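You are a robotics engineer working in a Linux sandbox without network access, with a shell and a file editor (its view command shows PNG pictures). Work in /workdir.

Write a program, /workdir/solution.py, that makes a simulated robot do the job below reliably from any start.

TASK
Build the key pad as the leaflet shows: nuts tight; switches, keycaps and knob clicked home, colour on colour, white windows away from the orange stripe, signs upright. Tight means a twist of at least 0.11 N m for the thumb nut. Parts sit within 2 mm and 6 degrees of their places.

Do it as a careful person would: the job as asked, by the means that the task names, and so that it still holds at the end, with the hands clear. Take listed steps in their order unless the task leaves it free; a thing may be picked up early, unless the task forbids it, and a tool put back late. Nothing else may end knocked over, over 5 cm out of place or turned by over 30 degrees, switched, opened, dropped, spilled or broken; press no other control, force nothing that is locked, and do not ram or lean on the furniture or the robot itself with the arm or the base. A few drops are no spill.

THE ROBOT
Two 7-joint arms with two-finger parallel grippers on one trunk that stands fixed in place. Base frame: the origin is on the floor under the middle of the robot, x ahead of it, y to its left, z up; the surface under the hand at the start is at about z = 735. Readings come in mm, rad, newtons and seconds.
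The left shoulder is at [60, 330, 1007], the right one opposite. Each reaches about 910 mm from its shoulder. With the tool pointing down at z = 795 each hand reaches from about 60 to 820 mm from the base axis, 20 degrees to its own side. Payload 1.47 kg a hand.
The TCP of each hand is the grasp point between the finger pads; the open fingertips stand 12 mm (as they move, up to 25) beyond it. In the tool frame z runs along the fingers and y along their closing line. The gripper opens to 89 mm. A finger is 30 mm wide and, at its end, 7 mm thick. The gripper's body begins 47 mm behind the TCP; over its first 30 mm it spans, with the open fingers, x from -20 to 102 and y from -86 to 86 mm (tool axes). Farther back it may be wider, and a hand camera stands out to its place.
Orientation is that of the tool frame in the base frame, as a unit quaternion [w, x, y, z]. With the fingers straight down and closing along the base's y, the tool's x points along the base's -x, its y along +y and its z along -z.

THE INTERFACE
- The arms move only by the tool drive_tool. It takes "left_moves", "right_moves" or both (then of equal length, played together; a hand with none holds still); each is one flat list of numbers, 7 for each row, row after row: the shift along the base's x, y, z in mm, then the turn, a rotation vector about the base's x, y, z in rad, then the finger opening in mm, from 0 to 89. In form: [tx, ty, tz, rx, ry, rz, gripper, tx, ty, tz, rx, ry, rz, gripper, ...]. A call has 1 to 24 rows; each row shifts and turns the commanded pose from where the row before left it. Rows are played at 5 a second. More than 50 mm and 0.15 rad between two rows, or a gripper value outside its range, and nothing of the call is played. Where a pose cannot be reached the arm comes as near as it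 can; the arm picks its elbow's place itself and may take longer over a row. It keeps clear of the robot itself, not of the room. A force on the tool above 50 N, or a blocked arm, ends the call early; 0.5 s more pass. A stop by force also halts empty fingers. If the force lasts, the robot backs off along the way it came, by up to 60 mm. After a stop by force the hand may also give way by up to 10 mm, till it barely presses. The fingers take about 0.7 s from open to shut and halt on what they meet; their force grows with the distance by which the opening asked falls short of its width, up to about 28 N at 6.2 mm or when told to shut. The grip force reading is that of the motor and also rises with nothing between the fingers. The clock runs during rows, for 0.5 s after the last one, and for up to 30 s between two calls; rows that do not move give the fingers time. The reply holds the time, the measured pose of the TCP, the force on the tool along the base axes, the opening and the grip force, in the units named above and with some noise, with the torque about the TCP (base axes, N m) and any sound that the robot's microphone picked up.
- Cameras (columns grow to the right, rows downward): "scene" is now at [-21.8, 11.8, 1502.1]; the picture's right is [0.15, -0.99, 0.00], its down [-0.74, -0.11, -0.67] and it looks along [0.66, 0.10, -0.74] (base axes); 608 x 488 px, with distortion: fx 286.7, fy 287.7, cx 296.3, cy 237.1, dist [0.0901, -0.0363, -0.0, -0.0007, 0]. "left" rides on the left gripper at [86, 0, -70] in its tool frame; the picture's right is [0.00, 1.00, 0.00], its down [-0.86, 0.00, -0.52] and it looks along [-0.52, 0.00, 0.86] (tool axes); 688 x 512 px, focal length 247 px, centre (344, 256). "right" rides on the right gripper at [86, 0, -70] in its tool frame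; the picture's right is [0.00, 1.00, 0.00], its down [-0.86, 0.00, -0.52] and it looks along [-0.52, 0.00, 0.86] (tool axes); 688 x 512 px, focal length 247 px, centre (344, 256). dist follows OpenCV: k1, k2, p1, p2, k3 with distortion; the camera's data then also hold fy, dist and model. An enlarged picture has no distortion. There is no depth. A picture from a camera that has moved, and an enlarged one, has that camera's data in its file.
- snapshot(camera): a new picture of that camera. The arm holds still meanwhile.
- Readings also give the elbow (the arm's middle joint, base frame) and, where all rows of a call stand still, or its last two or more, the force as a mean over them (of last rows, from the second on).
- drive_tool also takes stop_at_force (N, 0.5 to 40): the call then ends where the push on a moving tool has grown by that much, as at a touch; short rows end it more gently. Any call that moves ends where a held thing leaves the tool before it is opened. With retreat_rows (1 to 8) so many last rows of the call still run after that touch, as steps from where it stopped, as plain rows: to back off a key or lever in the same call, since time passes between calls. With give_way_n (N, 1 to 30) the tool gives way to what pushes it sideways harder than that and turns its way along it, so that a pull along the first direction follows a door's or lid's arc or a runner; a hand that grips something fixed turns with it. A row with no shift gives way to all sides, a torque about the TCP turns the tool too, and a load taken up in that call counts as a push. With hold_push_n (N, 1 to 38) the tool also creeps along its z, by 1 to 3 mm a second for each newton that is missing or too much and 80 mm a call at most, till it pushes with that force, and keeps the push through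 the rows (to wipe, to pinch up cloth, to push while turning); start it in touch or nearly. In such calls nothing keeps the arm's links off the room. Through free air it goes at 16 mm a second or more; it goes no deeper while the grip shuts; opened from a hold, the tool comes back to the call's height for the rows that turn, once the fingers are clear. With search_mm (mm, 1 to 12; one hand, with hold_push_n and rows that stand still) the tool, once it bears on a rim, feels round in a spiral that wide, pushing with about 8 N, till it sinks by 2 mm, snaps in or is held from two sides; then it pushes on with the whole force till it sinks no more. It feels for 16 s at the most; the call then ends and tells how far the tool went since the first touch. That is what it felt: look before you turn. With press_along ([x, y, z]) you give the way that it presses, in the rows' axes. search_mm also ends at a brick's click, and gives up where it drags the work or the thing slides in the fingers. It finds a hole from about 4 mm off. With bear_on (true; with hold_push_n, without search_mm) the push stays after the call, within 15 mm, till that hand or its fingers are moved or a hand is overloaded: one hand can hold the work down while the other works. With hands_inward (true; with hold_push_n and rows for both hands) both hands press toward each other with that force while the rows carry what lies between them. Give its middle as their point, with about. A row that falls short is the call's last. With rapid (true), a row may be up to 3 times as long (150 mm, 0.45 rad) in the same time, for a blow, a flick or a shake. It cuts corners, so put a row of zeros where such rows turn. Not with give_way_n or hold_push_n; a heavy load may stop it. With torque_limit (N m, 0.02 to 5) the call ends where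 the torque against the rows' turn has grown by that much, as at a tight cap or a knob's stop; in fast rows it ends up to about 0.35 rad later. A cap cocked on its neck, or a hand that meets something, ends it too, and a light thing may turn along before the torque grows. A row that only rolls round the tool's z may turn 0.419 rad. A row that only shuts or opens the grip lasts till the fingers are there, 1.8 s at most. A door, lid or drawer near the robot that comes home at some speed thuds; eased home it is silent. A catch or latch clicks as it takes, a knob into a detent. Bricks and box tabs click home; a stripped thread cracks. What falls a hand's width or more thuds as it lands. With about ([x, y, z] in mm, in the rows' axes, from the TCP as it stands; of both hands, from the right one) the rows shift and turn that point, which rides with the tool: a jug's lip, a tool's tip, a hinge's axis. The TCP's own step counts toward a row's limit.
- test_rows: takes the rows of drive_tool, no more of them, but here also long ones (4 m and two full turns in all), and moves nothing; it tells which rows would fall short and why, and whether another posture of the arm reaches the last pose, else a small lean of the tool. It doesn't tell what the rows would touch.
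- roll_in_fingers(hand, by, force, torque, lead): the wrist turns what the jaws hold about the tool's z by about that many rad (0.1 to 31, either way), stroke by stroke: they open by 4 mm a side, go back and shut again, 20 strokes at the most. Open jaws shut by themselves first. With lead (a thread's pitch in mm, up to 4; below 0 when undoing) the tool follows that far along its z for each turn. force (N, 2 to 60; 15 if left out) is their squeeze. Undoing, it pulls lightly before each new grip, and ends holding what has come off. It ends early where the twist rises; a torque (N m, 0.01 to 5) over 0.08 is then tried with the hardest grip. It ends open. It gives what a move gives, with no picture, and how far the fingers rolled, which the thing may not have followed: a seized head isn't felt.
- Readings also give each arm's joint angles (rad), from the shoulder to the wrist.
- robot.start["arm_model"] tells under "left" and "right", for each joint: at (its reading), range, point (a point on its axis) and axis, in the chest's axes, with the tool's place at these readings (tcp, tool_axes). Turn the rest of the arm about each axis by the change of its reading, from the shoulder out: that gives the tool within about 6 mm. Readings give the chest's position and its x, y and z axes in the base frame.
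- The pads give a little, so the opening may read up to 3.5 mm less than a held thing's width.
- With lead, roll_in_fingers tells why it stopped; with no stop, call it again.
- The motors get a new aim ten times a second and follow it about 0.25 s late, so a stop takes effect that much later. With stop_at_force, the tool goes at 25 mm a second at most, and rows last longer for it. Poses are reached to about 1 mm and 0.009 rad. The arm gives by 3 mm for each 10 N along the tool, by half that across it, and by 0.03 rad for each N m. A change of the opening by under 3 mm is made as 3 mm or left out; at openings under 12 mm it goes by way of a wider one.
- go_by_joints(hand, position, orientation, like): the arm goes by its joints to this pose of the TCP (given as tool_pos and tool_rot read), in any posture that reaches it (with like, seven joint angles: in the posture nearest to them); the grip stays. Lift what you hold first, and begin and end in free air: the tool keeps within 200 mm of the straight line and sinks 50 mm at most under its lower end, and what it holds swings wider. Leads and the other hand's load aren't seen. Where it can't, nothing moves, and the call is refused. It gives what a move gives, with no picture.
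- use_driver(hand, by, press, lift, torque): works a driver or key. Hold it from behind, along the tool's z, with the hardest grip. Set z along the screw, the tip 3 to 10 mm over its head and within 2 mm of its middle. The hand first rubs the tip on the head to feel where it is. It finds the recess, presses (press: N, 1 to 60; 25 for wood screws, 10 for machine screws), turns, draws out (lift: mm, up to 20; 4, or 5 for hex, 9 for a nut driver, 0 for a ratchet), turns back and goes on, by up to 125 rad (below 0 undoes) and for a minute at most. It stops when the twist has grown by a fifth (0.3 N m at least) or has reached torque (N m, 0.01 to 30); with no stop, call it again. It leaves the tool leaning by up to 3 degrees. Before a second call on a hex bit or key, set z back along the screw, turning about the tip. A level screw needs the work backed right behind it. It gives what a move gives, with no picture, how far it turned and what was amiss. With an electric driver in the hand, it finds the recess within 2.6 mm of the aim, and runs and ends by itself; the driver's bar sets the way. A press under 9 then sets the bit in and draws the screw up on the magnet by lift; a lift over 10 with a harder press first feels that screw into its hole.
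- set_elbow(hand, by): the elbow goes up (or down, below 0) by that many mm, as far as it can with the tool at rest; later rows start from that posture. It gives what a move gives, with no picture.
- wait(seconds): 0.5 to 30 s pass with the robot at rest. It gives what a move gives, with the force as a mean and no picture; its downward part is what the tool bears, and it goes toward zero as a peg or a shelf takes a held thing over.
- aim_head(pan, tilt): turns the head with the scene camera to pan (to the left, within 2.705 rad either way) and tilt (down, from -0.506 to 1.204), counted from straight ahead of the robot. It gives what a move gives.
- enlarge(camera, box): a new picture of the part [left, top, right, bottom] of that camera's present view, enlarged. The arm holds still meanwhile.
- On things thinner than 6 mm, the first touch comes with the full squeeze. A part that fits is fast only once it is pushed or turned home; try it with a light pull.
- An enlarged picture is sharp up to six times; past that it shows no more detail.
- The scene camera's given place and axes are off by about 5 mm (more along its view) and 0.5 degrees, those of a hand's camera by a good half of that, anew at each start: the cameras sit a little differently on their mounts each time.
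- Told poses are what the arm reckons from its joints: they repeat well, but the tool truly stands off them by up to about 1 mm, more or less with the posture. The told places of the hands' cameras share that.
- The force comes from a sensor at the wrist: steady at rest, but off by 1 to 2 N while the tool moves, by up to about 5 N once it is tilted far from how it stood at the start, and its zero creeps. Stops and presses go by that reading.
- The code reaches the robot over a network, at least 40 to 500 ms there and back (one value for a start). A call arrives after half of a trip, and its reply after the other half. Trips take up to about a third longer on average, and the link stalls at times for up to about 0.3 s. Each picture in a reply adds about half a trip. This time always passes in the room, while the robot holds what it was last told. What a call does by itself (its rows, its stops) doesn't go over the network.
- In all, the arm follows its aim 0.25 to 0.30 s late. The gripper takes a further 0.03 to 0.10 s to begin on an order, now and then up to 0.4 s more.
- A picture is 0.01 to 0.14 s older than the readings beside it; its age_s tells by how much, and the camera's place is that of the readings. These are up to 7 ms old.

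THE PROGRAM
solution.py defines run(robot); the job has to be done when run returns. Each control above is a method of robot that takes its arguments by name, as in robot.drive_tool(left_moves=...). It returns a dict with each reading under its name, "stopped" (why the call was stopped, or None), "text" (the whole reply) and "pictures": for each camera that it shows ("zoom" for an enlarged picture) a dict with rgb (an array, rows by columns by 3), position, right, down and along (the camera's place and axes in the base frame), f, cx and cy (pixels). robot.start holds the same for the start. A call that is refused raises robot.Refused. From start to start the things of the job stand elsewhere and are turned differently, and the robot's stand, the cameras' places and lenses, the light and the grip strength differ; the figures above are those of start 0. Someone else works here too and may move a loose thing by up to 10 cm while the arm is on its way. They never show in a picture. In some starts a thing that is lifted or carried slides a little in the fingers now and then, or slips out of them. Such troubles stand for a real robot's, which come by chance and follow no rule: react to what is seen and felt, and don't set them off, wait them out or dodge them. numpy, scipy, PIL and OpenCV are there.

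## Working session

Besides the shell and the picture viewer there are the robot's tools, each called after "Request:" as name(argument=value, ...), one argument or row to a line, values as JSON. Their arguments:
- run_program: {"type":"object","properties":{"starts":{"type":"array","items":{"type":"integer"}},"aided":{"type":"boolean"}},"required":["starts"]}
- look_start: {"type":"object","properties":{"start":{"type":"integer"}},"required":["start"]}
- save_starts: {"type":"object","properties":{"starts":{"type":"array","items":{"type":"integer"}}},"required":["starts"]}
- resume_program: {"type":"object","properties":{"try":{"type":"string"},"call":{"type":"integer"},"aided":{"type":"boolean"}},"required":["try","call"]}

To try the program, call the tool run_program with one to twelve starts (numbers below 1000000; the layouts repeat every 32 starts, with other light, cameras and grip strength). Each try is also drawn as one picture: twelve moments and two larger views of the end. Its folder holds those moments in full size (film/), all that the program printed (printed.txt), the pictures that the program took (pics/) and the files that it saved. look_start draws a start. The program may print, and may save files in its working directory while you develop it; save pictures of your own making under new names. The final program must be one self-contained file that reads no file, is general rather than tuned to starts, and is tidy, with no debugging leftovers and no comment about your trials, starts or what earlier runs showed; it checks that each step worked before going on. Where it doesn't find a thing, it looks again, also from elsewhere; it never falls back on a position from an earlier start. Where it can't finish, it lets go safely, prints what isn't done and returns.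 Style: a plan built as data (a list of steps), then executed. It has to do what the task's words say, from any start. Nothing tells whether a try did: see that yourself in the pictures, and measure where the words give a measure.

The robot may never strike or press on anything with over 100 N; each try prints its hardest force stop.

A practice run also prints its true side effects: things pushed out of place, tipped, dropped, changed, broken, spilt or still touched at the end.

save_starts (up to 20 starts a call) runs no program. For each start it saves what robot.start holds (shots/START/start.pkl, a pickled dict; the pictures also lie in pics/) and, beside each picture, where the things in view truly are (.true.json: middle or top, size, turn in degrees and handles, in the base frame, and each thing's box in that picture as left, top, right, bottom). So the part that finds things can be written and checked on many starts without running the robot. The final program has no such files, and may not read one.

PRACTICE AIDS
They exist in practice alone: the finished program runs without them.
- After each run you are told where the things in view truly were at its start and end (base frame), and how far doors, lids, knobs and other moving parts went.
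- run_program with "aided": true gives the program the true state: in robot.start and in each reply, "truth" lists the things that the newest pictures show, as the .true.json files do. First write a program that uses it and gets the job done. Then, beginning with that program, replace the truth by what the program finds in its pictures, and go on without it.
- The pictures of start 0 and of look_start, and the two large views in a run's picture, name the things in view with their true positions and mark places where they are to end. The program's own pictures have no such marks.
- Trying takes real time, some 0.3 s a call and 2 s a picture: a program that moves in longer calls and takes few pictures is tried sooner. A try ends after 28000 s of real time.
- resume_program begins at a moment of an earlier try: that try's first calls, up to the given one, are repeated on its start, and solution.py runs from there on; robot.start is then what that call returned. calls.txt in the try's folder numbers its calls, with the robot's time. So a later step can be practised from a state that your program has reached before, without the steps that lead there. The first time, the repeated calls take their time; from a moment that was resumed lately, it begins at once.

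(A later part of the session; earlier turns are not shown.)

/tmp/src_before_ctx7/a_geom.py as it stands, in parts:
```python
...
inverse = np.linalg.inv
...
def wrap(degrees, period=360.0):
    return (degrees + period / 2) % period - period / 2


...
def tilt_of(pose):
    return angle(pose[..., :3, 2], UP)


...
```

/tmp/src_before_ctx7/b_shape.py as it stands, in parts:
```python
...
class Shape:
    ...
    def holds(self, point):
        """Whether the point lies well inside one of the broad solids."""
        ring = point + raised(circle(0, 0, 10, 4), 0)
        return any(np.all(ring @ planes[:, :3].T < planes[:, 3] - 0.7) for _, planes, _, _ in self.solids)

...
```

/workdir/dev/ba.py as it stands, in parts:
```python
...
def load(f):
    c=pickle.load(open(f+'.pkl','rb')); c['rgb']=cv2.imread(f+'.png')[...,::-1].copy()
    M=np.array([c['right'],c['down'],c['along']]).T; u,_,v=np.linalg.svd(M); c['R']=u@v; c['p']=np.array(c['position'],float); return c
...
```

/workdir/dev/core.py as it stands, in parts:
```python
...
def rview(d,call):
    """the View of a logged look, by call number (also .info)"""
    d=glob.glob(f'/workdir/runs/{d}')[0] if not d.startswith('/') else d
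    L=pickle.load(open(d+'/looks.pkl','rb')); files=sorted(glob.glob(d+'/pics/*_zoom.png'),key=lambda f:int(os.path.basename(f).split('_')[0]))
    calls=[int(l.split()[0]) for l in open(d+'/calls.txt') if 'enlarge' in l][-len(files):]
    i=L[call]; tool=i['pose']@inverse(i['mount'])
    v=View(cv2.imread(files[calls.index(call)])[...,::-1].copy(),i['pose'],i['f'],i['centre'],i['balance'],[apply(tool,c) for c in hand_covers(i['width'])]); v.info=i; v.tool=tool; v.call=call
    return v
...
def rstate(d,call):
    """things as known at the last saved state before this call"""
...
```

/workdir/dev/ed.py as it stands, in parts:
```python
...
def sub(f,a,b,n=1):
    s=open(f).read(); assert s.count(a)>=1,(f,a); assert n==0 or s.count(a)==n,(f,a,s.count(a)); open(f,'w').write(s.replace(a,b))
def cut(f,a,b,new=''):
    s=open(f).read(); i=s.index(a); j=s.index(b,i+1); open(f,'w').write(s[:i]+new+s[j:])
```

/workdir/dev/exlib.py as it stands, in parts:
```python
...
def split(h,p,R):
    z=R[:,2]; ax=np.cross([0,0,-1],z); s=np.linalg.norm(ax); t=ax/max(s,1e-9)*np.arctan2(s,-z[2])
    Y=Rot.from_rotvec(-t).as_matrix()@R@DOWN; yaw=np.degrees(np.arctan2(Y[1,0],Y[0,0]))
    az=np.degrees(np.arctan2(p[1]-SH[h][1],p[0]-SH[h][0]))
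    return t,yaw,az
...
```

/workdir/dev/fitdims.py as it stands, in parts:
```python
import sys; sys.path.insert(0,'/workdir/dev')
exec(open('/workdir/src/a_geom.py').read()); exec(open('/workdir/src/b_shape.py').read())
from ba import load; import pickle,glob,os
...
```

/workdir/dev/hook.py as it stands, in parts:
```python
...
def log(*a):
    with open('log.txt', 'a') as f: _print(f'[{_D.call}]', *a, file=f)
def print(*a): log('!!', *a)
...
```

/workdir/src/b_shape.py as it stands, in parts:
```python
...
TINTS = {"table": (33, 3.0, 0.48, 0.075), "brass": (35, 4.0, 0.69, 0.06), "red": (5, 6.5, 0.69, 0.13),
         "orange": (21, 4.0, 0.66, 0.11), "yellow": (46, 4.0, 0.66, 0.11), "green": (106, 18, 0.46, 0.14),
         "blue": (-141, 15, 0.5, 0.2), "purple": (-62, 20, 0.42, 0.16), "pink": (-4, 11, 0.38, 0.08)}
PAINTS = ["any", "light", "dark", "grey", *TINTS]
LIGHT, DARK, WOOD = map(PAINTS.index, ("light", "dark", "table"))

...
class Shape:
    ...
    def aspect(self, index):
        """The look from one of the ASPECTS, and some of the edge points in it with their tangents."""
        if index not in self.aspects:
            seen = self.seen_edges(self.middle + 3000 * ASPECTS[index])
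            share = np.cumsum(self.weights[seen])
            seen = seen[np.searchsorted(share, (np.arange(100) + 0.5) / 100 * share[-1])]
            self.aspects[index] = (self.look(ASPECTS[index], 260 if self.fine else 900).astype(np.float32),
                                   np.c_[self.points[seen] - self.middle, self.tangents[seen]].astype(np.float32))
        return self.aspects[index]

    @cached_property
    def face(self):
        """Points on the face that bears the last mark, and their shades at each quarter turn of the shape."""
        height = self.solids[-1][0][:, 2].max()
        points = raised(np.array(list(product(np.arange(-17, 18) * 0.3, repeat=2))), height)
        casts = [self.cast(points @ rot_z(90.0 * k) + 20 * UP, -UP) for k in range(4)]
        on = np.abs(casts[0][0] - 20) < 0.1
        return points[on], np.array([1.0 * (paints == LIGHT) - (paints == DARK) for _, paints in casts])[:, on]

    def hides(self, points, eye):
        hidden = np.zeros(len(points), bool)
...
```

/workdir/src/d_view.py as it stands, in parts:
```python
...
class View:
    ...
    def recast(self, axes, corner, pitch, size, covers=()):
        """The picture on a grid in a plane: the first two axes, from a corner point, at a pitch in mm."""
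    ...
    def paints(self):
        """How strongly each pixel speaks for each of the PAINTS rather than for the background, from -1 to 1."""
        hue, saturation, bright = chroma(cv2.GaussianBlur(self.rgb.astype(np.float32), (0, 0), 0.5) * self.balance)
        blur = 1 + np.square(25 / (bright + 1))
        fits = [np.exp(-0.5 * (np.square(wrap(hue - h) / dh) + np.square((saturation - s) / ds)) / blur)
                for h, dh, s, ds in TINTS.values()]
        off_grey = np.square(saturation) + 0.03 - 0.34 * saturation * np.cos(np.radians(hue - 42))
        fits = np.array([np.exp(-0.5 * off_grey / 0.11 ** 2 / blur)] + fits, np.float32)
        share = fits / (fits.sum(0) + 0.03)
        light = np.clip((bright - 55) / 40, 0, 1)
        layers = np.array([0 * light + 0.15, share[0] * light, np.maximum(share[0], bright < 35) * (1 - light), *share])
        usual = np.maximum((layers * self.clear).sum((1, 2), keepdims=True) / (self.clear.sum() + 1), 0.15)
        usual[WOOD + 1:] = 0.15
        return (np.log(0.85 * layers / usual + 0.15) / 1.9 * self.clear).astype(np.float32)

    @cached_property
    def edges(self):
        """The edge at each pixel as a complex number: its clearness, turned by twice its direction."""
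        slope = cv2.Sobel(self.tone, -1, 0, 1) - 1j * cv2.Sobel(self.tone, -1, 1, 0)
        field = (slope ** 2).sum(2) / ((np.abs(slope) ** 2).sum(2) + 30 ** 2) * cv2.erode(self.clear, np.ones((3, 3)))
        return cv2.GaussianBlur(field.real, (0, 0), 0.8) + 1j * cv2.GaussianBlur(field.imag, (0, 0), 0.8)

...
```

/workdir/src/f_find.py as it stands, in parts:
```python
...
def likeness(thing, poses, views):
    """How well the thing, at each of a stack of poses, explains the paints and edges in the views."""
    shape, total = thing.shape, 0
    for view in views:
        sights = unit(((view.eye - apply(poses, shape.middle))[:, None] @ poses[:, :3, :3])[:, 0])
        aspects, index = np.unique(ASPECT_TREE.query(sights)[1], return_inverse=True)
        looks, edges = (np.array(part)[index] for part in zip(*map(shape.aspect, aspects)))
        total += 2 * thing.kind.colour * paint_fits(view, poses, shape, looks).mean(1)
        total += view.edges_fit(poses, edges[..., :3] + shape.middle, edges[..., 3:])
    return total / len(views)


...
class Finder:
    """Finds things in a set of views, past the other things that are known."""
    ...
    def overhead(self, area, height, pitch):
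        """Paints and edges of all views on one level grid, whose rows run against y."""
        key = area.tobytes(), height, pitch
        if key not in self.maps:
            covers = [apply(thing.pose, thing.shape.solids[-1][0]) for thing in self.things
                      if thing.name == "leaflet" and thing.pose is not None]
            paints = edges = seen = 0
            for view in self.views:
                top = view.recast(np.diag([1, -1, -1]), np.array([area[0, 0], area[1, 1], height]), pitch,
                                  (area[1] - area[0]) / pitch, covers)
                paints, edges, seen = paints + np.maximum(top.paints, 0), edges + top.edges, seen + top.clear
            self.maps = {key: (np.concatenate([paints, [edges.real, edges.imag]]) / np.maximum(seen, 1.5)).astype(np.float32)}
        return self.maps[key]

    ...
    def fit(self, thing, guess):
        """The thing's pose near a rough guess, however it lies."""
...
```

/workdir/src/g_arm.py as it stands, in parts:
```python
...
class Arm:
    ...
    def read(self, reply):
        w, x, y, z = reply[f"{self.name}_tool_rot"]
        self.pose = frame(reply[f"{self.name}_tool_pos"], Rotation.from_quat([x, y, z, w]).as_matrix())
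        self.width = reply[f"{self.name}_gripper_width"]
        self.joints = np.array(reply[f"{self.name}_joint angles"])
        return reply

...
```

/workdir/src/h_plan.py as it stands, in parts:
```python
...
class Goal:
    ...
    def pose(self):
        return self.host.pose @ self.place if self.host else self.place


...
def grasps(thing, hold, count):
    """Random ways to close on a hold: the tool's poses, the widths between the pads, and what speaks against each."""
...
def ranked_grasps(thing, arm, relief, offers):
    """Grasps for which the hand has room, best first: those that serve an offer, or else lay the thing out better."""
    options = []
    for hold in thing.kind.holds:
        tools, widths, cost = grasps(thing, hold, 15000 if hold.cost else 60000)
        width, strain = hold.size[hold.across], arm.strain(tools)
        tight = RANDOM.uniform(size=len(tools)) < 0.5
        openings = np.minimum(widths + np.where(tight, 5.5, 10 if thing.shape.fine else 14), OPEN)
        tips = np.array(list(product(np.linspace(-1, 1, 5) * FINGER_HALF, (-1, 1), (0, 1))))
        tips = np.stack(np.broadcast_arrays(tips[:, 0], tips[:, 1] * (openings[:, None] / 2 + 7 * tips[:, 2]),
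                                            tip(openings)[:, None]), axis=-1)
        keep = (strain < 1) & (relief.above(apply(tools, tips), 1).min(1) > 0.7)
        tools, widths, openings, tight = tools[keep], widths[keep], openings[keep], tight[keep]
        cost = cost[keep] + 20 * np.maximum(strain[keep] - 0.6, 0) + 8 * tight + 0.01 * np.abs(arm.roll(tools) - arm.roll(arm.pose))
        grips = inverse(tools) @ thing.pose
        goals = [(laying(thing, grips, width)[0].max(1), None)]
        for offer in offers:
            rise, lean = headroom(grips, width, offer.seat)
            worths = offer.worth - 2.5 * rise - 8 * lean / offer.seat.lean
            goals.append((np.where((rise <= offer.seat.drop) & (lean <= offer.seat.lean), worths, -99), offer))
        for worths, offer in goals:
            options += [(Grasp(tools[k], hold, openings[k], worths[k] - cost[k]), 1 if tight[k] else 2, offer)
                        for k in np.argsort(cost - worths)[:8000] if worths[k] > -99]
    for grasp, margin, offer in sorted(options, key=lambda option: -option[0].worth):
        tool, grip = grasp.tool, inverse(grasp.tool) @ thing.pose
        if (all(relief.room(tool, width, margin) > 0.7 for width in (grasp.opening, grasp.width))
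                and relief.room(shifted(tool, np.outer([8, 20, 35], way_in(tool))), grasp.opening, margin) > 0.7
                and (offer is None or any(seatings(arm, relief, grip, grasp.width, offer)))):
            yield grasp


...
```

```bash
cd /workdir; cat src/c_models.py; cat dev/hook.py dev/mk.sh dev/lg.sh dev/r.sh dev/sum.py; cat /tmp/x2.py
```

```text
# ---------------------------------------------------------------- the parts
# A part's x runs along the pad and its y away from the orange stripe. Its z counts from its foot,
# a switch's from its flange.

PITCH = 19.05
KEYS = {"green": (-46 + 3 * PITCH, 16), "yellow": (-46 + 2 * PITCH, 16), "orange": (-46 + PITCH, 16),
        "red": (-46, 16), "pink": (-46 + 2.5 * PITCH, -16), "purple": (-46 + 1.5 * PITCH, -16),
        "blue": (-46 + 0.5 * PITCH, -16)}
STUDS = [(-74, 0), (74, 0)]
SHAFT = (43, 0)
FOAM_HOLES = [(x, -37.5) for x in (-60, -20, 20, 60)] + [(x, -82.5) for x in (-40, 0, 40)]
FOAM_TOP, TRAY_FLOOR = 14.0, 4.0
BOARD_SEAT, PLATE_SEAT, PLATE_TOP, CAP_SEAT, KNOB_SEAT = 19.9, 21.5, 26.4, 31.9, 29.0
SIGNS = {
    "red": ("light", [[(-2.25, -2.4), (0, -3.55), (2.25, -2.4), (2.25, 2.1), (-2.25, 2.1)]]),
    "orange": ("light", [[(0, -2.2), (0, 2.2), (-3.1, 0)], [(3.1, -2.2), (3.1, 2.2), (0, 0)]]),
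    "yellow": ("dark", [[(-1.85, -2.55), (2.4, 0), (-1.85, 2.55)]]),
    "green": ("light", [[(-3.1, -2.2), (0, 0), (-3.1, 2.2)], [(0, -2.2), (3.1, 0), (0, 2.2)]]),
    "blue": ("light", [[(-2.9, -1.2), (-0.95, -1.2), (-0.95, 1.2), (-2.9, 1.2)],
                       [(-0.95, -1.2), (1.8, -2.9), (1.8, 2.9), (-0.95, 1.2)]]),
    "purple": ("light", [[(-2.7, -0.5), (2.7, -0.5), (0, 2.9)], [(-2.7, -2.5), (2.7, -2.5), (2.7, -1.3), (-2.7, -1.3)]]),
    "pink": ("dark", [[(-2.55, 2.05), (0, -2.7), (2.55, 2.05)]]),
}


def switch_shape(colour):
    s = Shape(0.8, colour)
    s.barrel([(2.1, -7.65), (3.7, -6.25), (3.7, -4.5)], "dark", sides=12)
    s.block([(11.0, -4.5), (13.82, -2.6), (13.82, 0)], "grey")
    s.block([(15.65, 0), (11.38, 6.38)], colour)
    s.block([(5.7, 6.38), (5.7, 9.1), (3.5, 10.3)], colour, weight=0.6)
    return s.mark(rectangle(0, 4.46, 8.2, 2.33), 6.38, "light").done()


def underside(*outlines):
    s = Shape(1.0)
    for outline in outlines:
        s.mark(outline, 0, "any", 0.6)
    return s, frame(axes=DOWN)


def cap_shape(colour):
    s = Shape(0.8, colour).block([(17.6, 0), (12.9, 12.2)], colour)
    s.add(*underside(rectangle(0, 0, 15, 15), rectangle(0, 0, 8, 8)))
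    paint, outlines = SIGNS[colour]
    for outline in outlines:
        s.mark(np.array(outline), 12.2, paint, weight=0.5)
    return s.done()


def nut_shape():
    s = Shape(1.2, "brass").barrel([(12, 0), (12, 3)], "brass", weight=0.3).barrel([(18.8, 3), (18.8, 12)], "brass")
    return s.add(*underside(circle(0, 0, 5.7))).mark(circle(0, 0, 5.7), 12, "dark").done()


def knob_shape():
    s = Shape(1.4, "light").barrel([(21.6, 0), (21.6, 17.4)], "grey").add(*underside(circle(0, 0, 6.4)))
    return s.mark(circle(0, 0, 21.6), 17.4, "light", 0).done()


def board_shape():
    s = Shape(2.0, "green").slab(rectangle(0, 0, 168, 56), 0, 1.6, "green")
    for x, y in KEYS.values():
        s.mark(rectangle(x, y, 14.8, 14.8), 1.6, "light", 0.5).mark(rectangle(x, y, 13.2, 13.2), 1.6, "green", 0.5)
        s.mark(circle(x, y, 5, 12), 1.6, "any", 0.5)
    for stud in STUDS:
        s.mark(circle(*stud, 6, 16), 1.6, "any")
    s.block([(12, 1.6), (12, 4.3)], "grey", SHAFT)
    return s.barrel([(6, 4.3), (6, 20.3), (4.2, 21.6)], "grey", SHAFT, 16).done()


def plate_shape():
    s = Shape(2.0, "dark").slab(rectangle(0, 0, 168, 56), 0, 4.9, "dark")
    for colour, (x, y) in KEYS.items():
        s.mark(rectangle(x, y, 14.4, 14.4), 4.9, "any", 0.4)
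        s.mark(rectangle(x, np.sign(y) * 26.05, 10.4, 2.8), 4.9, colour, 2.0)
    for stud in STUDS:
        s.mark(circle(*stud, 5.8, 16), 4.9, "any", 0.5)
    return s.mark(rectangle(*SHAFT, 14.4, 14.4), 4.9, "any", 0.4).done()


def base_shape():
    s = Shape(2.5, "dark").slab(rectangle(0, 0, 175.5, 71.8), 0, 14.4, "dark", 0.15)
    s.mark(rectangle(0, -32.8, 160.3, 4.4), 14.4, "orange", 1.5).slab(rectangle(0, 0, 120, 9), 14.4, BOARD_SEAT, "dark")
    for stud in STUDS:
        s.barrel([(13.7, 14.4), (13.7, BOARD_SEAT)], "brass", stud)
        s.barrel([(5.1, BOARD_SEAT), (5.1, 32.3), (3.2, 34.2)], "grey", stud, 16)
    return s.done()


def tray_shape(rails, foam):
    s = Shape(5.0, "light").slab(rectangle(0, 0, 202, 232), 0, TRAY_FLOOR, "light", 0)
    for sx, sy in product((-1, 1), repeat=2):
        s.slab(rectangle(0, 0, 3, 15) @ rot_z(-45 * sx * sy)[:2, :2] + (99 * sx, 114 * sy), 0, 13, "light", 0)
    for side in (-1, 1):
        s.slab(rectangle(102.6 * side, 0, 3, 218), 0, 13, "light").slab(rectangle(0, 117.6 * side, 188, 3), 0, 13, "light")
    for rail in rails:
        s.slab(rectangle(*rail), TRAY_FLOOR, 16, "dark")
    if foam:
        s.slab(rectangle(0, -60, 159.3, 74.8), TRAY_FLOOR, FOAM_TOP, "dark")
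        for hole in FOAM_HOLES:
            s.mark(circle(*hole, 4.7, 12), FOAM_TOP, "any", 0.5)
    return s.done()


def leaflet_shape():
    sheet = Shape(8.0).slab(rectangle(0, 148.5, 420, 297), -3, 0, "light")
    sheet.mark(rectangle(0, 148.5, 404, 281), 0, "any", 0)
    return Shape(8.0, "light").add(sheet, frame((0, 0, 3), turn((1, 0, 0), 60.5))).done()


# ---------------------------------------------------------------- the hand, in the tool's frame

CAMERA = frame((85.85, 0, -70.14), unit([[0, 1, 0], [-0.856, 0, -0.517], [-0.517, 0, 0.856]]).T)
LENS = 247.4
OPEN = 89.0
FINGER_HALF = 15.5


def tip(width):
    """How far the fingertips stand beyond the TCP at an opening."""
    return np.interp(width, [0, 20, 40, 60, 75, 89], [24.4, 25.2, 23.9, 21.1, 17.3, 12.2])


def hand_boxes(width):
    """Boxes (low corner, high corner): plate, rib, knuckle and link of a finger, then the body."""
    y, z = width / 2, tip(width)
    return np.array([[(-FINGER_HALF, y, z - 39), (FINGER_HALF, y + 7, z)], [(-9, y + 7, z - 45), (9, y + 14, z - 11)],
                     [(-15, y, z - 56), (15, y + 20, z - 36)], [(-15, y + 5, -56), (15, y + 42, z - 50)],
                     [(-38, 0, -170), (38, 75, -50)], [(38, 0, -95), (102, 30, -47)], [(-60, 0, -300), (60, 60, -170)]])


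def hand_covers(width):
    """The corners of those boxes that stand in the hand camera's picture."""
    grown = hand_boxes(width)[:5] + np.array([[-1.0], [1.0]])
    grown[4, 0, 2] = -62
    return [np.array(list(product(*box.T))) * [1, side, 1] for box in grown for side in (-1, 1)]


def finger_outline():
    """The lines along which the camera sees the wide open fingers stand out."""
    s, facing = Shape(1.0), unit([1, 0, -1])
    for side in (-1, 1):
        for a, b in [((15.4, 51.3, 8.4), (15.4, 51.3, -2.6)), ((15.4, 47.2, 10.45), (15.4, 50.3, 10.45)),
                     ((11, 44.4, 11.67), (-10, 44.4, 11.67)), ((-15.15, 44.4, 5.5), (-15.15, 44.4, -17.5))]:
            s.edge(np.array(a) * [1, side, 1], np.array(b) * [1, side, 1], facing, facing, False, 1.0)
    s.mark(rectangle(0, 0, 30, 89), 0, "any", 0).done().middle = CAMERA[:3, 3]
    return s




# ================================================================ DEV HOOK
import os, pickle, time, traceback
np.set_printoptions(precision=1, suppress=True, linewidth=200)
class _D: call = 0; t = 0.0; truth = {}; t0 = time.time(); cpu = time.process_time(); step = 0; looks = {}
_print = print
def log(*a):
    with open('log.txt', 'a') as f: _print(f'[{_D.call}]', *a, file=f)
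def print(*a): log('!!', *a)
def _ps(T): return 'None' if T is None else f'{T[:3,3]} t{tilt_of(T):.0f} y{yaw_of(T):.0f}'
class _Robot:
    def __init__(s, r): s.r, s.start, s.Refused = r, r.start, r.Refused
    def __getattr__(s, n):
        def f(**k):
            _D.call += 1
            try: o = getattr(s.r, n)(**k)
            except s.r.Refused as e: log('REFUSED', n, str(e)[:200]); raise
            _D.t = o.get('time_s', _D.t)
            for t in o.get('truth', []): _D.truth.setdefault(_D.call, []).append(t)
            if o.get('stopped') or o.get('heard') or 'hold_push_n' in k or n == 'roll_in_fingers':
                a = k.get('hand') or ('left' if 'left_moves' in k else 'right')
                log('  ', n[:5], {q: v for q, v in k.items() if 'moves' not in q and q != 'hand'} if n[0] != 'r' else o.get(a + '_joint angles')[6], o.get(a + '_tool_pos'), 'F', o.get(a + '_wrist_force'), 'w', o.get(a + '_gripper_width'), 'HEARD ' + o['heard'] if o.get('heard') else '', (o.get('stopped') or '')[:62].split('hand): ')[-1], *([l[-130:] for l in o['text'].split('\n') if 'roll' in l or 'search' in l] if n == 'roll_in_fingers' or 'search_mm' in k else []))
            if n == 'test_rows' and 'every row is in reach' not in o: log('   unreachable', o['text'][:140].replace('\n', ' '))
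            return o
        return f
def _ov(tag, v, shape, pose, crop, text=''):
    try:
        idx = shape.seen_edges(apply(inverse(pose), v.eye)); X = apply(pose, shape.points[idx]); u = v.project(X)[v.sees(X)]
        im = v.rgb[..., ::-1].copy(); size = 300
        if crop: m = v.project(apply(pose, shape.middle)); z = size / 2 / (crop * v.scale(apply(pose, shape.middle)))
        else: m, z = v.size / 2, size / v.size[1]
        im = cv2.warpAffine(im, np.array([[z, 0, size / 2 - z * m[0]], [0, z, size / 2 - z * m[1]]]), (size, size), flags=cv2.INTER_AREA); u = (u - m) * z + size / 2
        for q in u: cv2.circle(im, tuple((q * 16).astype(int)), 8, (0, 255, 0), -1, cv2.LINE_AA, 4)
        for c, w in (((0, 0, 0), 3), ((0, 255, 255), 1)): cv2.putText(im, f'{getattr(v,"call",0)} {tag} {text}', (3, 13), 0, .42, c, w)
        cv2.imwrite(f'ov/{getattr(v,"call",0):04d}_{tag}.jpg', im)
    except Exception as e: log('ov failed', e)
def _wrap(cls, name):
    def deco(f):
        real = getattr(cls, name); setattr(cls, name, lambda *a, **k: f(real, *a, **k))
    return deco
def _true(thing, calls):
    key = {'base': 'key pad base', 'board': 'circuit board', 'plate': 'switch plate', 'knob': 'volume knob', 'left nut': 'thumb nut', 'right nut': 'thumb nut'}.get(thing.name, thing.name.replace(' switch', ' key switch'))
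    c = [t for k in calls for t in _D.truth.get(k, []) if t['name'] == key]
    if not c or thing.pose is None: return ''
    t = min(c, key=lambda t: norm(thing.middle - t['centre']))
    return f"| err {thing.middle - t['centre']} true t{t['tilt']} y{t['yaw']}"
@_wrap(Arm, 'look')
def _(real, s, *a):
    v = real(s, *a); v.call = _D.call
    _D.looks[v.call] = dict(arm=s.name, pose=v.pose, f=v.f, centre=v.centre, balance=v.balance, width=s.width, mount=s.mount, load=s.load and s.load.name, grip=s.grip)
    return v
@_wrap(Finder, 'search')
def _(real, s, thing, *a):
    _D.fit = f = real(s, thing, *a); _D.views = s.views; return f
@_wrap(Hands, 'survey')
def _(real, s):
    real(s); log('survey; missing', [t.name for t in s.things.values() if t.pose is None])
@_wrap(Hands, 'locate')
def _(real, s, arm, thing):
    old = thing.middle
    try: real(s, arm, thing)
    finally:
        if hasattr(_D, 'fit') and hasattr(_D.views[0], 'call'):
            f = _D.fit
            off = np.array(s.offset(thing)) if thing.place is not None and thing.pose is not None else None
            log(f'locate {thing.name} {arm.name[0]} s{f.score:.2f}', 'known' if f.turn_known else 'TURN?', _ps(f.pose), 'moved', apply(f.pose, thing.shape.middle) - old if f.pose is not None else '', f'OFFSET {off}' if off is not None and off[0] < 8 else '', _true(thing, [v.call for v in _D.views]))
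            for v in _D.views:
                if f.pose is not None: _ov('loc', v, thing.shape, f.pose, 28 if thing.shape.fine else 100, f'{thing.name} {f.score:.2f}')
@_wrap(Hands, 'choose_grasp')
def _(real, s, arm, thing, offers):
    g, way = real(s, arm, thing, offers); gr = inverse(g.tool) @ thing.pose
    log(f'  grasp worth {g.worth:.0f} w{g.width:.0f}+{g.opening - g.width:.0f} lean {angle(g.tool[:3, 2], -UP):.0f} rel {angle(gr[:3, 2], -UP):.0f} at {gr[:3, 3]} strain {arm.strain(g.tool):.2f} roll {arm.roll(g.tool):.0f} way {len(way)}')
    return g, way
_refine = refine
def refine(shape, pose, views, reaches, *a, **k):
    out, sup = _refine(shape, pose, views, reaches, *a, **k)
    if reaches == (3, 2, 1.2, 0.8):
        log(f'  hover e{sup:.2f} shift', apply(out, shape.middle) - apply(pose, shape.middle)); _ov('hov', views[0], shape, out, 28 if shape.fine else 100, f'{sup:.2f}')
    _D.support = sup; getattr(_D, 'sups', []).append(round(float(sup), 2))
    return out, sup
@_wrap(Hands, 'refit')
def _(real, s, thing, views, screens, *a):
    old = thing.pose; _D.sups = []
    try: real(s, thing, views, screens, *a)
    finally:
        if len(views) == 1 or thing is s.base or thing.pose is old: log(f'    refit {thing.name} e{_D.sups}', 'NO' if thing.pose is old else thing.pose[:3, 3] - old[:3, 3], f'dyaw {yaw_of(thing.pose) - yaw_of(old):.1f} z {thing.pose[2, 3]:.1f}')
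        if len(views) == 1 or thing.pose is old: _ov('host', views[0], thing.shape, thing.pose, 0, f'{_D.support:.2f}')
@_wrap(Finder, 'settle')
def _(real, s, *a, **k):
    f = real(s, *a, **k); pass
    if len(a) > 3: _D.first = f
    return f
@_wrap(Finder, 'fit')
def _(real, s, *a):
    _D.best = real(s, *a); return _D.best
@_wrap(Hands, 'in_hand')
def _(real, s, arm, view):
    old = arm.grip; g = real(s, arm, view); t = arm.load; m = t.shape.middle
    log(f'    in hand w{arm.width} e{_D.first.support:.2f} s{_D.first.score:.2f}/{_D.best.score:.2f}', 'known' if _D.first.turn_known else 'turn?', 'SLID' if arm.grip is not old else 'PRIOR' if g is old else '', apply(g, m) - apply(old, m), np.degrees(rotvec(g[:3, :3] @ old[:3, :3].T)))
    _ov('hand', view, t.shape, view.pose @ inverse(arm.mount) @ g, 22 if t.shape.fine else 0, f'{_D.first.score:.2f}')
    return g
@_wrap(Hands, 'line_up')
def _(real, s, arm, goal, aim):
    g = real(s, arm, goal, aim); _D.grip = g; log('  lined up', (inverse(goal.pose) @ arm.pose @ g)[:3, 3], f'rise {goal.rise:.1f}'); return g
@_wrap(Hands, 'lower')
def _(real, s, arm, goal):
    _D.grip = arm.grip; real(s, arm, goal)
    log('  lowered on', goal.host.name if goal.host else 'table ' + _ps(goal.pose), (inverse(goal.pose) @ arm.pose @ _D.grip)[:3, 3])
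@_wrap(Builder, 'attend')
def _(real, s, thing):
    pickle.dump(dict(call=_D.call, step=_D.step, things={n: (t.pose, t.turn_known) for n, t in s.things.items()}, arms=[(a.mount, a.balance) for a in s.arms], trust=s.trust), open(f'state/{_D.call}.pkl', 'wb'))
    log(f'-- state (cpu {time.process_time() - _D.cpu:.0f} real {time.time() - _D.t0:.0f})', *(a.joints for a in s.arms))
    return real(s, thing)
@_wrap(Hands, 'coax')
def _(real, s, arm, thing):
    log('  nudge', thing.name, _ps(thing.pose)); log('  pushed' if real(s, arm, thing) else '  no push')
@_wrap(Arm, 'unwind')
def _(real, s):
    j = s.joints; real(s); log('  UNWIND', s.name, j, '->', s.joints)
def run(robot):
    os.makedirs('ov', exist_ok=True); os.makedirs('state', exist_ok=True); robot = _Robot(robot); first = 0
    if RESUME:
        S = pickle.load(open(RESUME, 'rb')); _D.call = S['call']; robot.start = dict(robot.start, **robot.wait(seconds=.5))
    b = Builder(robot)
    if RESUME:
        first, b.outdated = S['step'], False
        for a, (m, bal) in zip(b.arms, S['arms']): a.mount, a.balance = m, bal
        for _a, n in PLAN:
            if n not in S['things'] and n in b.things: t = b.things.pop(n); b.base.shape.add(t.shape, t.place).done()
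        for n, (p, k) in S['things'].items(): b.things[n].pose, b.things[n].turn_known = p, k
    try:
        for _D.step in range(first, min(LAST, len(PLAN))):
            if _D.step in SKIP: continue
            log('==== STEP', _D.step, PLAN[_D.step][1])
            if not b.carry_out(*PLAN[_D.step]): log('FAILED at', PLAN[_D.step][1]); break
        else: log('ALL DONE')
        b.finish()
    except Exception: log(traceback.format_exc()); _print('CRASH', traceback.format_exc()[-150:])
    finally:
        pickle.dump(_D.looks, open('looks.pkl', 'wb')); pickle.dump(_D.truth, open('truth.pkl', 'wb'))
        _print(f'end at {_D.t:.0f}s step {_D.step} cpu {time.process_time() - _D.cpu:.0f} real {time.time() - _D.t0:.0f}')
#!/bin/bash
# dev/mk.sh LAST [resume state file]  -> solution.py with the dev hook
cd /workdir; { cat src/[a-z]_*.py; echo; echo "LAST, RESUME, SKIP = ${1:-99}, '${2:-}', [$SKIP]"; cat dev/hook.py ${EXTRA:-}; true; } > solution.py; python -m pyflakes solution.py 2>/dev/null | grep -v "redefinition"; python -c "import ast;ast.parse(open('solution.py').read())"
#!/bin/bash
# dev/lg.sh run [grep -v pattern]
f=/workdir/runs/$1/log.txt; [ -f $f ] || f=/workdir/runs/$1/printed.txt
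grep -v '^\.$' $f | grep -Ev "${2:-^$}" | sed -E 's/ +/ /g; s/\[ /[/g; s/ \]/]/g; s/^(\[[0-9]+) [0-9]+s/\1/; s/the force on the tool changed.*/TOUCH/' | cut -c1-170
r () 
{ 
    dev/lg.sh $1 "$4" | awk -F'[][]' -v a=$2 -v b=$3 '$2>=a && $2<=b'
}
"""per-step summary: calls, takes, presses (force at snap, - if none), last lowered height"""
import sys,re,glob
for d in sorted(glob.glob(f'/workdir/runs/{sys.argv[1]}*'),key=lambda d:int(d.split('start')[1])):
    if not glob.glob(d+'/log.txt'): continue
    t=open(d+'/log.txt').read(); out=[]
    parts=re.split(r'\[(\d+)\] ==== STEP \d+ (.*)\n',t)
    last=int(re.findall(r'^\[(\d+)\]',t,re.M)[-1]); calls=[int(c) for c in parts[1::3]]+[last]
    for k,(name,b) in enumerate(zip(parts[2::3],parts[3::3])):
        s=''
        for l in b.split('\n'):
            if 'grasp worth' in l: s+='g'
            if 'lowered on' in l: s+={'base':'B','table':'t','switch':'f'}[l.split('lowered on ')[1].split()[0]]
            if 'nudge' in l: s+='N'
            if '!!' in l: s+='!'
            if 'survey;' in l and k: s+='S'
            if 'roll_' in l: s+='T' if 'rose to' in l else 'r'
            m=re.search(r"hold_push_n': (\d+)",l)
            if 'HEARD' in l: s+=f"<{l.split('HEARD ')[1].split()[0][:2]}{m.group(1) if m else ''}>"
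            elif m and int(m.group(1))>30: s+='<->'
        n=''.join(w[:2] if i==0 else w[0] for i,w in enumerate(name.split()))
        out.append(f'{n}:{s}')
    print(d.split('_')[-1],last,'DONE' if 'ALL DONE' in t else 'FAIL',' '.join(out).replace('<sn','<'))
_D.coaxed = set()
@_wrap(Hands, 'coax')
def _(real, s, arm, thing):
    log('  nudge', thing.name, _ps(thing.pose), drags(thing, arm, s.relief(thing))[0]); real(s, arm, thing)
@_wrap(Hands, 'choose_grasp')
def _(real, s, arm, thing, offers):
    if thing.name.startswith('purple') and thing not in _D.coaxed and (tilt_of(thing.pose) > 20 or thing.kind is KEYCAP):
        _D.coaxed.add(thing); s.coax(arm, thing); raise Setback('test drag')
    return real(s, arm, thing, offers)
```

```bash
cd /workdir; cat dev/core.py dev/tplan.py dev/tsurvey.py dev/ed.py; ls runs | tr '\n' ' '; free -m; nproc; df -h /workdir | tail -1
```

```text
import sys,glob,os,pickle,json,time; sys.path.insert(0,'/workdir/dev')
for _f in sorted(glob.glob('/workdir/src/[a-z]_*.py')): exec(compile(open(_f).read(),_f,'exec'))
from ba import load as _load
np.set_printoptions(precision=2,suppress=True,linewidth=170)
class FakeRobot: start=pickle.load(open('/workdir/shots/0/start.pkl','rb'))
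def pic(c): return dict(rgb=c['rgb'],position=c['p'],right=c['R'][:,0],down=c['R'][:,1],along=c['R'][:,2],f=c['f'],cx=c['cx'],cy=c['cy'])
_arms={}
def darm(d,n):
    if (d,n) not in _arms:
        a=Arm(FakeRobot,{'L':'left','R':'right'}[n]); a.width=88.7
        a.calibrate([pic(_load(f'{d}/G{n}89_{k}')) for k in(-1,1)]); a.balance=colour_balance([a.view(pic(_load(f'{d}/{n}00a')))]); _arms[d,n]=a
    return _arms[d,n]
def dviews(d,pat):
    out=[]
    for f in sorted(glob.glob(f'{d}/{pat}.png')):
        c=_load(f[:-4]); n=os.path.basename(f); a=darm(d,n[0]); a.width=c['tool'][2]; v=a.view(pic(c)); v.name=n[:-4]; out.append(v)
    return out
def spics(d):
    S=pickle.load(open(d+'/survey.pkl','rb'))
    return {n:[dict(p,rgb=cv2.imdecode(p['rgb'],1)) for p in s['pics']] for n,s in S.items()}
def sviews(d):
    out=[]
    for n,pics in spics(d).items():
        a=Arm(FakeRobot,n); a.width=88.7; a.calibrate(pics); out+=[a.view(p) for p in pics]
    return out
PAL=np.array([(0,0,0),(230,230,230),(50,50,50),(128,128,128),(100,140,170),(0,110,110),(0,0,255),(0,120,255),(0,230,230),(0,200,0),(255,0,0),(200,0,150),(200,150,255)],np.uint8)
def labels(v):
    p=v.paints.copy(); p[3]=-100; p[0]=-.6; return PAL[p.argmax(0)]*v.clear[...,None]
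def draw(v,shape,pose,crop=None,size=240,text=None,im=None,colour=(0,255,0)):
    idx=shape.seen_edges(apply(inverse(pose),v.eye)); X=apply(pose,shape.points[idx]); u=v.project(X)[v.sees(X)]
    im=v.rgb[...,::-1].copy() if im is None else im
    if crop:
        m=v.project(apply(pose,shape.middle)); r=crop*v.scale(apply(pose,shape.middle)); z=size/2/r
        im=cv2.warpAffine(im,np.array([[z,0,size/2-z*m[0]],[0,z,size/2-z*m[1]]]),(size,size),flags=cv2.INTER_CUBIC); u=(u-m)*z+size/2
    for q in u: cv2.circle(im,tuple((q*16).astype(int)),9,colour,-1,cv2.LINE_AA,4)
    if text: put(im,text)
    return im
def put(im,text,at=(3,13)): cv2.putText(im,text,at,0,.42,(0,0,0),3); cv2.putText(im,text,at,0,.42,(0,255,255),1)
def sheet(ims,cols,out='/tmp/a.png'):
    ims=list(ims)+[ims[0]*0]*(-len(ims)%cols); cv2.imwrite(out,np.vstack([np.hstack(ims[k:k+cols]) for k in range(0,len(ims),cols)]))
_k=lambda d:int(d.split('start')[1])
DATA=sorted(glob.glob('/workdir/runs/009_*')+glob.glob('/workdir/runs/010_*'),key=_k)
SURV=sorted(glob.glob('/workdir/runs/015_*'),key=_k)
def pose_str(T): return f'{T[:3,3].round(1)} tilt {tilt_of(T):.1f} yaw {yaw_of(T):.1f}'
def rview(d,call):
    """the View of a logged look, by call number (also .info)"""
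    d=glob.glob(f'/workdir/runs/{d}')[0] if not d.startswith('/') else d
    L=pickle.load(open(d+'/looks.pkl','rb')); files=sorted(glob.glob(d+'/pics/*_zoom.png'),key=lambda f:int(os.path.basename(f).split('_')[0]))
    calls=[int(l.split()[0]) for l in open(d+'/calls.txt') if 'enlarge' in l][-len(files):]
    i=L[call]; tool=i['pose']@inverse(i['mount'])
    v=View(cv2.imread(files[calls.index(call)])[...,::-1].copy(),i['pose'],i['f'],i['centre'],i['balance'],[apply(tool,c) for c in hand_covers(i['width'])]); v.info=i; v.tool=tool; v.call=call
    return v
import re
def rstate(d,call):
    """things as known at the last saved state before this call"""
    d=glob.glob(f'/workdir/runs/{d}')[0]; k=max(c for c in (int(os.path.basename(f)[:-4]) for f in glob.glob(d+'/state/*.pkl')) if c<=call)
    S=pickle.load(open(f'{d}/state/{k}.pkl','rb')); T=all_things()
    for _a,n in PLAN:
        if n not in S['things'] and n in T: t=T.pop(n); T['base'].shape.add(t.shape,t.place)
    T['base'].shape.done()
    for n,(p,kn) in S['things'].items(): T[n].pose,T[n].turn_known=p,kn
    return T
def rsurvey(d,call):
    """the views of the survey that ended at this call"""
    d=glob.glob(f'/workdir/runs/{d}')[0]; files=sorted(glob.glob(d+'/pics/*_zoom.png'),key=lambda f:int(os.path.basename(f).split('_')[0]))
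    calls=[int(l.split()[0]) for l in open(d+'/calls.txt') if 'enlarge' in l][-len(files):]
    fs=[f for f,c in zip(files,calls) if c<=call][-20:]; S=pickle.load(open(glob.glob(d+'/state/*.pkl')[0],'rb'))
    P=[dict(json.load(open(f[:-3]+'json')),rgb=cv2.imread(f)[...,::-1]) for f in fs]
    P=[dict(P[k],rgb=np.vstack([np.hstack([P[k+2*i+j]['rgb'] for j in(0,1)]) for i in(0,1)])) for k in range(0,20,4)]
    out=[]
    for p,n in zip(P,[0,0,0,1,1] if P[0]['position'][1]>400 else [1,1,0,0,0]):
        a=Arm(FakeRobot,'left'); a.width=88.7; a.mount,a.balance=S['arms'][n]; out.append(a.view(p))
    return out
exec(open('/workdir/dev/core.py').read())
for k in sys.argv[1:]:
    d=SURV[int(k)]; W=all_things(); print(d)
    for n,p in pickle.load(open(d+'/world.pkl','rb')).items(): W[n].pose=p
    arms=[Arm(FakeRobot,n) for n in('left','right')]
    for a in arms: a.pose=a.rest
    base=W['base']; turns=frame(axes=rot_z(YAWS))
    for n in ['base','board','plate','left nut','right nut']+[f'{c} switch' for c in KEYS]+[f'{c} keycap' for c in KEYS]+['knob']:
        t=W[n]; t0=time.time(); R=Relief([x for x in W.values() if x is not t]); t1=time.time()
        arm=min(arms,key=lambda a:norm(a.shoulder-t.middle))
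        if n=='base': offers=[Goal(frame((430,0,TABLE),rot_z(-90.))[None],t.kind.seat,None,100)]
        else: offers=[Goal(t.place@turns[:1 if t.kind.symmetry else None],t.kind.seat,base,100)]
        if t.kind is SWITCH: offers.append(Goal(np.concatenate([frame((*h,FOAM_TOP+4.5))@turns for h in FOAM_HOLES]),IN_FOAM,W['switch tray'],70))
        t.pose=R.rested(t)
        g=next(ranked_grasps(t,arm,R,offers),None); t2=time.time()
        if g is None: print(f'{n:14s} NONE',pose_str(t.pose),f'{t2-t1:.1f}s')
        elif g.worth<(0 if t.kind is SWITCH else 70) or t2-t1>4:
            gr=inverse(g.tool)@t.pose
            print(f'{n:14s} {arm.name[0]} tilt {tilt_of(t.pose):3.0f} worth {g.worth:3.0f} w{g.width:.0f} open {g.opening-g.width:.0f} lean {angle(g.tool[:3,2],-UP):.0f} rel {angle(gr[:3,2],-UP):.0f} strain {arm.strain(g.tool):.2f} x{gr[0,3]:.0f} bite {tip(g.width)-gr[2,3]:.1f} {t1-t0:.1f}+{t2-t1:.1f}s',flush=True)
        if n=='base': t.pose=offers[0].place[0]
        else: base.shape.add(t.shape,t.place).done(); del W[n]
exec(open('/workdir/dev/core.py').read())
def truth_of(d,name,pose,shape):
    key={'base':'key pad base','board':'circuit board','plate':'switch plate','knob':'volume knob'}.get(name,name.replace(' switch',' key switch').replace('left nut','thumb nut').replace('right nut','thumb nut'))
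    c=[t for t in json.load(open(d+'/truth.json')) if t['name']==key]
    if not c: return ''
    m=apply(pose,shape.middle); t=min(c,key=lambda t:norm(m-t['centre']))
    return f"err {(m-t['centre']).round(1)} tilt {tilt_of(pose):.0f}/{t['tilt']} yaw {heading(pose[:3,0]):.0f}/{t['yaw']:.0f}"
if __name__=='__main__':
 for k in sys.argv[1:]:
  d=SURV[int(k)]; V=sviews(d); W=all_things(); F=Finder(V,W.values()); ims=[]; print(d)
  for n,t in W.items():
    t0=time.time(); f=F.search(t,WORK_AREA); t.pose=f.pose; tr=truth_of(d,n,f.pose,t.shape); sc=sorted(x.score for x in F.log[1])
    if f.score<(1.0 if t.kind.symmetry==4 else .8) or n=='knob' or (len(sc)>1 and sc[-1]-sc[-2]<.2 and 'nut' not in n):
      print(f' {n:14s} e{f.edges:.2f} p{f.paint:.2f} c{f.colour:.2f}',t.middle.round(0),tr,'| sw',np.array([s for _,s in F.log[0]]),np.array([x.score for x in F.log[1]]))
    v=F.nearby(t,t.middle)[0][0]; ims.append(draw(v,t.shape,t.pose,t.shape.radius*1.4,130,n))
  sheet(ims[:6]+ims[6:8]+ims[-8:],16,f'/tmp/s{k}.png')
import re
def sub(f,a,b,n=1):
    s=open(f).read(); assert s.count(a)>=1,(f,a); assert n==0 or s.count(a)==n,(f,a,s.count(a)); open(f,'w').write(s.replace(a,b))
def cut(f,a,b,new=''):
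    s=open(f).read(); i=s.index(a); j=s.index(b,i+1); open(f,'w').write(s[:i]+new+s[j:])
002_start1 003_start0 004_start0 005_start0 006_start0 007_start0 008_start0 009_start1 009_start2 009_start4 009_start5 010_start10 010_start13 010_start14 010_start15 010_start6 011_start0 012_start0 013_start0 014_start0 015_start0 015_start10 015_start12 015_start15 015_start2 015_start3 015_start6 015_start8 016_start0 017_start0 017_start10 017_start3 017_start8 018_start0 018_start10 018_start3 018_start8 019_start0 019_start1 019_start2 019_start3 019_start4 019_start5 019_start6 019_start8 020_start5 021_start1 021_start10 021_start11 021_start12 021_start13 021_start14 021_start15 021_start35 021_start5 021_start7 021_start8 021_start9                total        used        free      shared  buff/cache   available
Mem:            3984         336        3606          13         283        3648
Swap:              0           0           0
2
/dev/vda        252G  4.4G   77G   6% /
```

```bash
cd /workdir; cp -r src /tmp/src_before_mem; cat > /tmp/e.py <<'EOF'
exec(open('/workdir/dev/ed.py').read())
f='src/b_shape.py'
sub(f,"260 if self.fine else 900).astype(np.float32),","260 if self.fine else 900).astype(np.float16),")
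sub(f,"self.tangents[seen]].astype(np.float32))","self.tangents[seen]].astype(np.float16))")
f='src/f_find.py'
sub(f,"(np.array(part)[index] for part","(np.array(part, np.float32)[index] for part")
cut(f,"            paints = edges = seen = 0\n","        return self.maps[key]",'''            self.maps, seen = {key: 0}, 0
            for view in self.views:
                top = view.recast(np.diag([1, -1, -1]), np.array([area[0, 0], area[1, 1], height]), pitch,
                                  (area[1] - area[0]) / pitch, covers)
                self.maps[key] += np.concatenate([top.paints.clip(0, out=top.paints), [top.edges.real, top.edges.imag]])
                seen += top.clear
            self.maps[key] /= np.maximum(seen, 1.5)
''')
f='src/d_view.py'
cut(f,"        fits = [np.exp(-0.5","\n    @cached_property\n    def edges",'''        off_grey = np.square(saturation) + 0.03 - 0.34 * saturation * np.cos(np.radians(hue - 42))
        layers = np.zeros((len(PAINTS), *bright.shape), np.float32)
        layers[GREY] = np.exp(-0.5 * off_grey / 0.11 ** 2 / blur)
        for k, (h, dh, s, ds) in enumerate(TINTS.values(), WOOD):
            layers[k] = np.exp(-0.5 * (np.square(wrap(hue - h) / dh) + np.square((saturation - s) / ds)) / blur)
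        layers /= layers.sum(0) + 0.03
        light = np.clip((bright - 55) / 40, 0, 1)
        layers[0], layers[LIGHT], layers[DARK] = 0.15, layers[GREY] * light, np.maximum(layers[GREY], bright < 35) * (1 - light)
        for k, layer in enumerate(layers):
            usual = max(cv2.mean(layer, self.clear)[0] * (k <= WOOD), 0.15)
            layer[:] = np.log(0.85 * layer / usual + 0.15) / 1.9 * self.clear
        return layers
''')
sub('src/b_shape.py','LIGHT, DARK, WOOD = map(PAINTS.index, ("light", "dark", "table"))','LIGHT, DARK, GREY, WOOD = map(PAINTS.index, ("light", "dark", "grey", "table"))')
f='src/h_plan.py'
sub(f,'''    for hold in thing.kind.holds:
        tools, widths, cost = grasps(thing, hold, 15000 if hold.cost else 60000)
''','''    for hold in 3 * thing.kind.holds[:1] + thing.kind.holds:
        tools, widths, cost = grasps(thing, hold, 15000)
''')
sub(f,"[:8000] if worths","[:2500] if worths")
EOF
python /tmp/e.py; OMP_NUM_THREADS=1 python /tmp/mem.py; python -c "import numpy,cv2;print(numpy.__version__,cv2.__version__)"
```

```text
import             rss 94 anon 45 peak 94 t 0
views              rss 124 anon 72 peak 141 t 1
things             rss 129 anon 77 peak 129 t 1
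leaflet            rss 228 anon 172 peak 228 t 4
switch tray        rss 261 anon 205 peak 261 t 7
plate              rss 290 anon 234 peak 290 t 17
left nut           rss 327 anon 271 peak 327 t 19
right nut          rss 327 anon 271 peak 327 t 21
blue keycap        rss 355 anon 298 peak 355 t 35
knob               rss 389 anon 332 peak 389 t 55
freed              rss 267 anon 210 peak 388 t 55
relief             rss 283 anon 226 peak 283 t 55
grasp board        rss 312 anon 255 peak 312 t 55
relief             rss 382 anon 325 peak 382 t 56
grasp left nut     rss 388 anon 331 peak 388 t 56
relief             rss 393 anon 336 peak 393 t 56
grasp red switch   rss 393 anon 336 peak 393 t 57
relief             rss 324 anon 267 peak 393 t 57
grasp red keycap   rss 325 anon 268 peak 325 t 57
2.3.5 4.12.0
```

```bash
cd /workdir; cat > /tmp/t1.py <<'EOF'
exec(open('/workdir/dev/core.py').read())
for run in ['021_start7','021_start14']:
    L=open(f'/workdir/runs/{run}/log.txt').read()
    # last verification of the green cap: other switches are bare and installed
    part=L.split('==== STEP 12')[1].split('==== STEP 13')[0]
    c=int(re.findall(r'\[(\d+)\] locate',part)[-1]); looks=pickle.load(open(f'/workdir/runs/{run}/looks.pkl','rb'))
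    cs=[k for k in sorted(looks) if k<=c][-2:]; V=[rview(run,k) for k in cs]; T=rstate(run,c); F=Finder(V,T.values()); b=T['base']
    for n in ['green','yellow','orange','pink','purple']:
        t=T[n+' keycap']; g=b.pose@t.place; f=F.fit(t,g); p=inverse(g)@f.pose
        print(run,n,f'{f.score:.2f} e{f.support:.2f}',f.turn_known,p[:3,3],f'{tilt_of(p):.0f}')
EOF
OMP_NUM_THREADS=1 python /tmp/t1.py
```

```text
Traceback (most recent call last):
  File "/tmp/t1.py", line 9, in <module>
    t=T[n+' keycap']; g=b.pose@t.place; f=F.fit(t,g); p=inverse(g)@f.pose
      ~^^^^^^^^^^^^^
KeyError: 'green keycap'
```

```bash
cd /workdir; sed -i 's/T=rstate(run,c)/T=rstate(run,c-1)/' /tmp/t1.py; OMP_NUM_THREADS=1 python /tmp/t1.py
```

```text
021_start7 green 0.95 e0.72 True [-0.53  0.35  0.46] 1
021_start7 yellow 0.43 e0.45 False [ 0.8   0.57 -0.51] 5
021_start7 orange 0.48 e0.35 False [-0.2   0.77 -0.93] 4
021_start7 pink 0.48 e0.34 False [ 0.29  0.22 -1.11] 3
021_start7 purple 0.52 e0.37 False [ 0.73  0.22 -1.25] 4
021_start14 green 1.00 e0.73 True [-0.77  0.3   0.44] 2
021_start14 yellow 0.45 e0.34 False [ 0.39 -0.48 -1.43] 6
021_start14 orange 0.67 e0.40 False [-0.65 -0.67 -1.32] 8
021_start14 pink 0.47 e0.36 False [ 0.61  0.67 -2.42] 8
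021_start14 purple 0.51 e0.35 False [ 0.38  0.74 -2.24] 7
```

```bash
cd /workdir; cat runs/0{19,21}_*/log.txt | grep locate | grep OFFSET | grep -c keycap; cat runs/0{19,21}_*/log.txt | grep locate | grep OFFSET | grep -c switch;  grep locate runs/0{19,21}_*/log.txt | grep 'TURN?' | grep OFFSET | cut -c1-200 | head -20
```

```text
162
203
runs/019_start2/log.txt:[269] locate green switch l s0.98 TURN? [434.3 -13.6 763. ] t1 y-92 moved [ 0.7  0.  -0.3] OFFSET [1.1 1.9 1.2] | err [0.3 0.5 1.3] true t0 y-92.0
runs/019_start2/log.txt:[282] locate green switch l s0.95 TURN? [434.3 -13.6 763.1] t1 y-92 moved [ 0.  -0.1  0.1] OFFSET [1.1 1.9 1.3] | err [0.3 0.4 1.4] true t0 y-92.0
runs/019_start2/log.txt:[295] locate green switch l s0.96 TURN? [434.7 -13.5 762.9] t1 y-92 moved [ 0.4  0.1 -0.2] OFFSET [1.2 1.8 1.2] | err [0.7 0.5 1.2] true t0 y-92.0
runs/019_start2/log.txt:[308] locate green switch l s0.98 TURN? [434.6 -13.8 763.3] t1 y-92 moved [-0.1 -0.3  0.4] OFFSET [1.1 2.2 1.6] | err [0.6 0.2 1.6] true t0 y-92.0
runs/019_start3/log.txt:[387] locate green switch l s0.93 TURN? [417.4 -73.5 762.5] t2 y-90 moved [ 0.4 -0.2 -0.1] OFFSET [1.1 2.  1.9] | err [ 0.3 -0.5  0.8] true t0 y-91.0
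runs/019_start3/log.txt:[400] locate green switch l s0.94 TURN? [417.6 -73.7 762.5] t2 y-90 moved [ 0.2 -0.2  0. ] OFFSET [1.1 1.9 2.2] | err [ 0.5 -0.7  0.8] true t0 y-91.0
runs/019_start3/log.txt:[426] locate green switch l s0.93 TURN? [417.3 -74.  763.1] t2 y-90 moved [ 0.2 -0.4  0.6] OFFSET [0.7 2.5 1.6] | err [0.3 0.  1.4] true t0 y-91.0
runs/021_start13/log.txt:[401] locate green switch l s0.96 TURN? [435.4 -16.4 763.7] t1 y-90 moved [-0.4  0.4 -1.1] OFFSET [1.  2.8 0.4] | err [-1.6 -0.4  2. ] true t0 y-90.0
runs/021_start14/log.txt:[891] locate pink switch l s1.51 TURN? [405.6  24.7 762.7] t1 y-89 moved [-1.4  0.4 -1.3] OFFSET [0.3 1.6 1.3] 
runs/021_start14/log.txt:[902] locate pink switch l s1.53 TURN? [405.6  24.7 761.7] t1 y-88 moved [-0.  0. -1.] OFFSET [0.5 0.5 1.7] 
runs/021_start35/log.txt:[459] locate yellow switch l s1.60 TURN? [413.6 -49.9 762.3] t1 y-90 moved [-1.8 -1.  -0.8] OFFSET [0.5 1.5 0.7] | err [-0.4 -0.9  0.7] true t0 y-90.0
runs/021_start35/log.txt:[717] locate pink switch l s1.29 TURN? [382.8 -58.4 762.4] t2 y-90 moved [ 0.2  1.6 -1.1] OFFSET [0.2 1.6 1.8] 
runs/021_start35/log.txt:[728] locate pink switch l s0.97 TURN? [382.2 -60.2 763. ] t0 y90 moved [-0.6 -1.9  0.5] OFFSET [0.9 1.8 0.7] 
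runs/021_start7/log.txt:[1095] locate red keycap r s1.81 TURN? [438.2  42.3 767.8] t3 y-91 moved [-0.6 -0.1 -0.1] OFFSET [0.3 0.9 3. ] | err [-0.1  0.2 -0.1] true t0 y-91.0
runs/021_start8/log.txt:[905] locate yellow keycap r s0.38 TURN? [381.7   9.8 767.1] t141 y-16 moved [-32.8   3.4  13.2] OFFSET [  1.3 -23.4   1.8] | err [  0.5   2.1 -24.7] true t0 y-91.0
```

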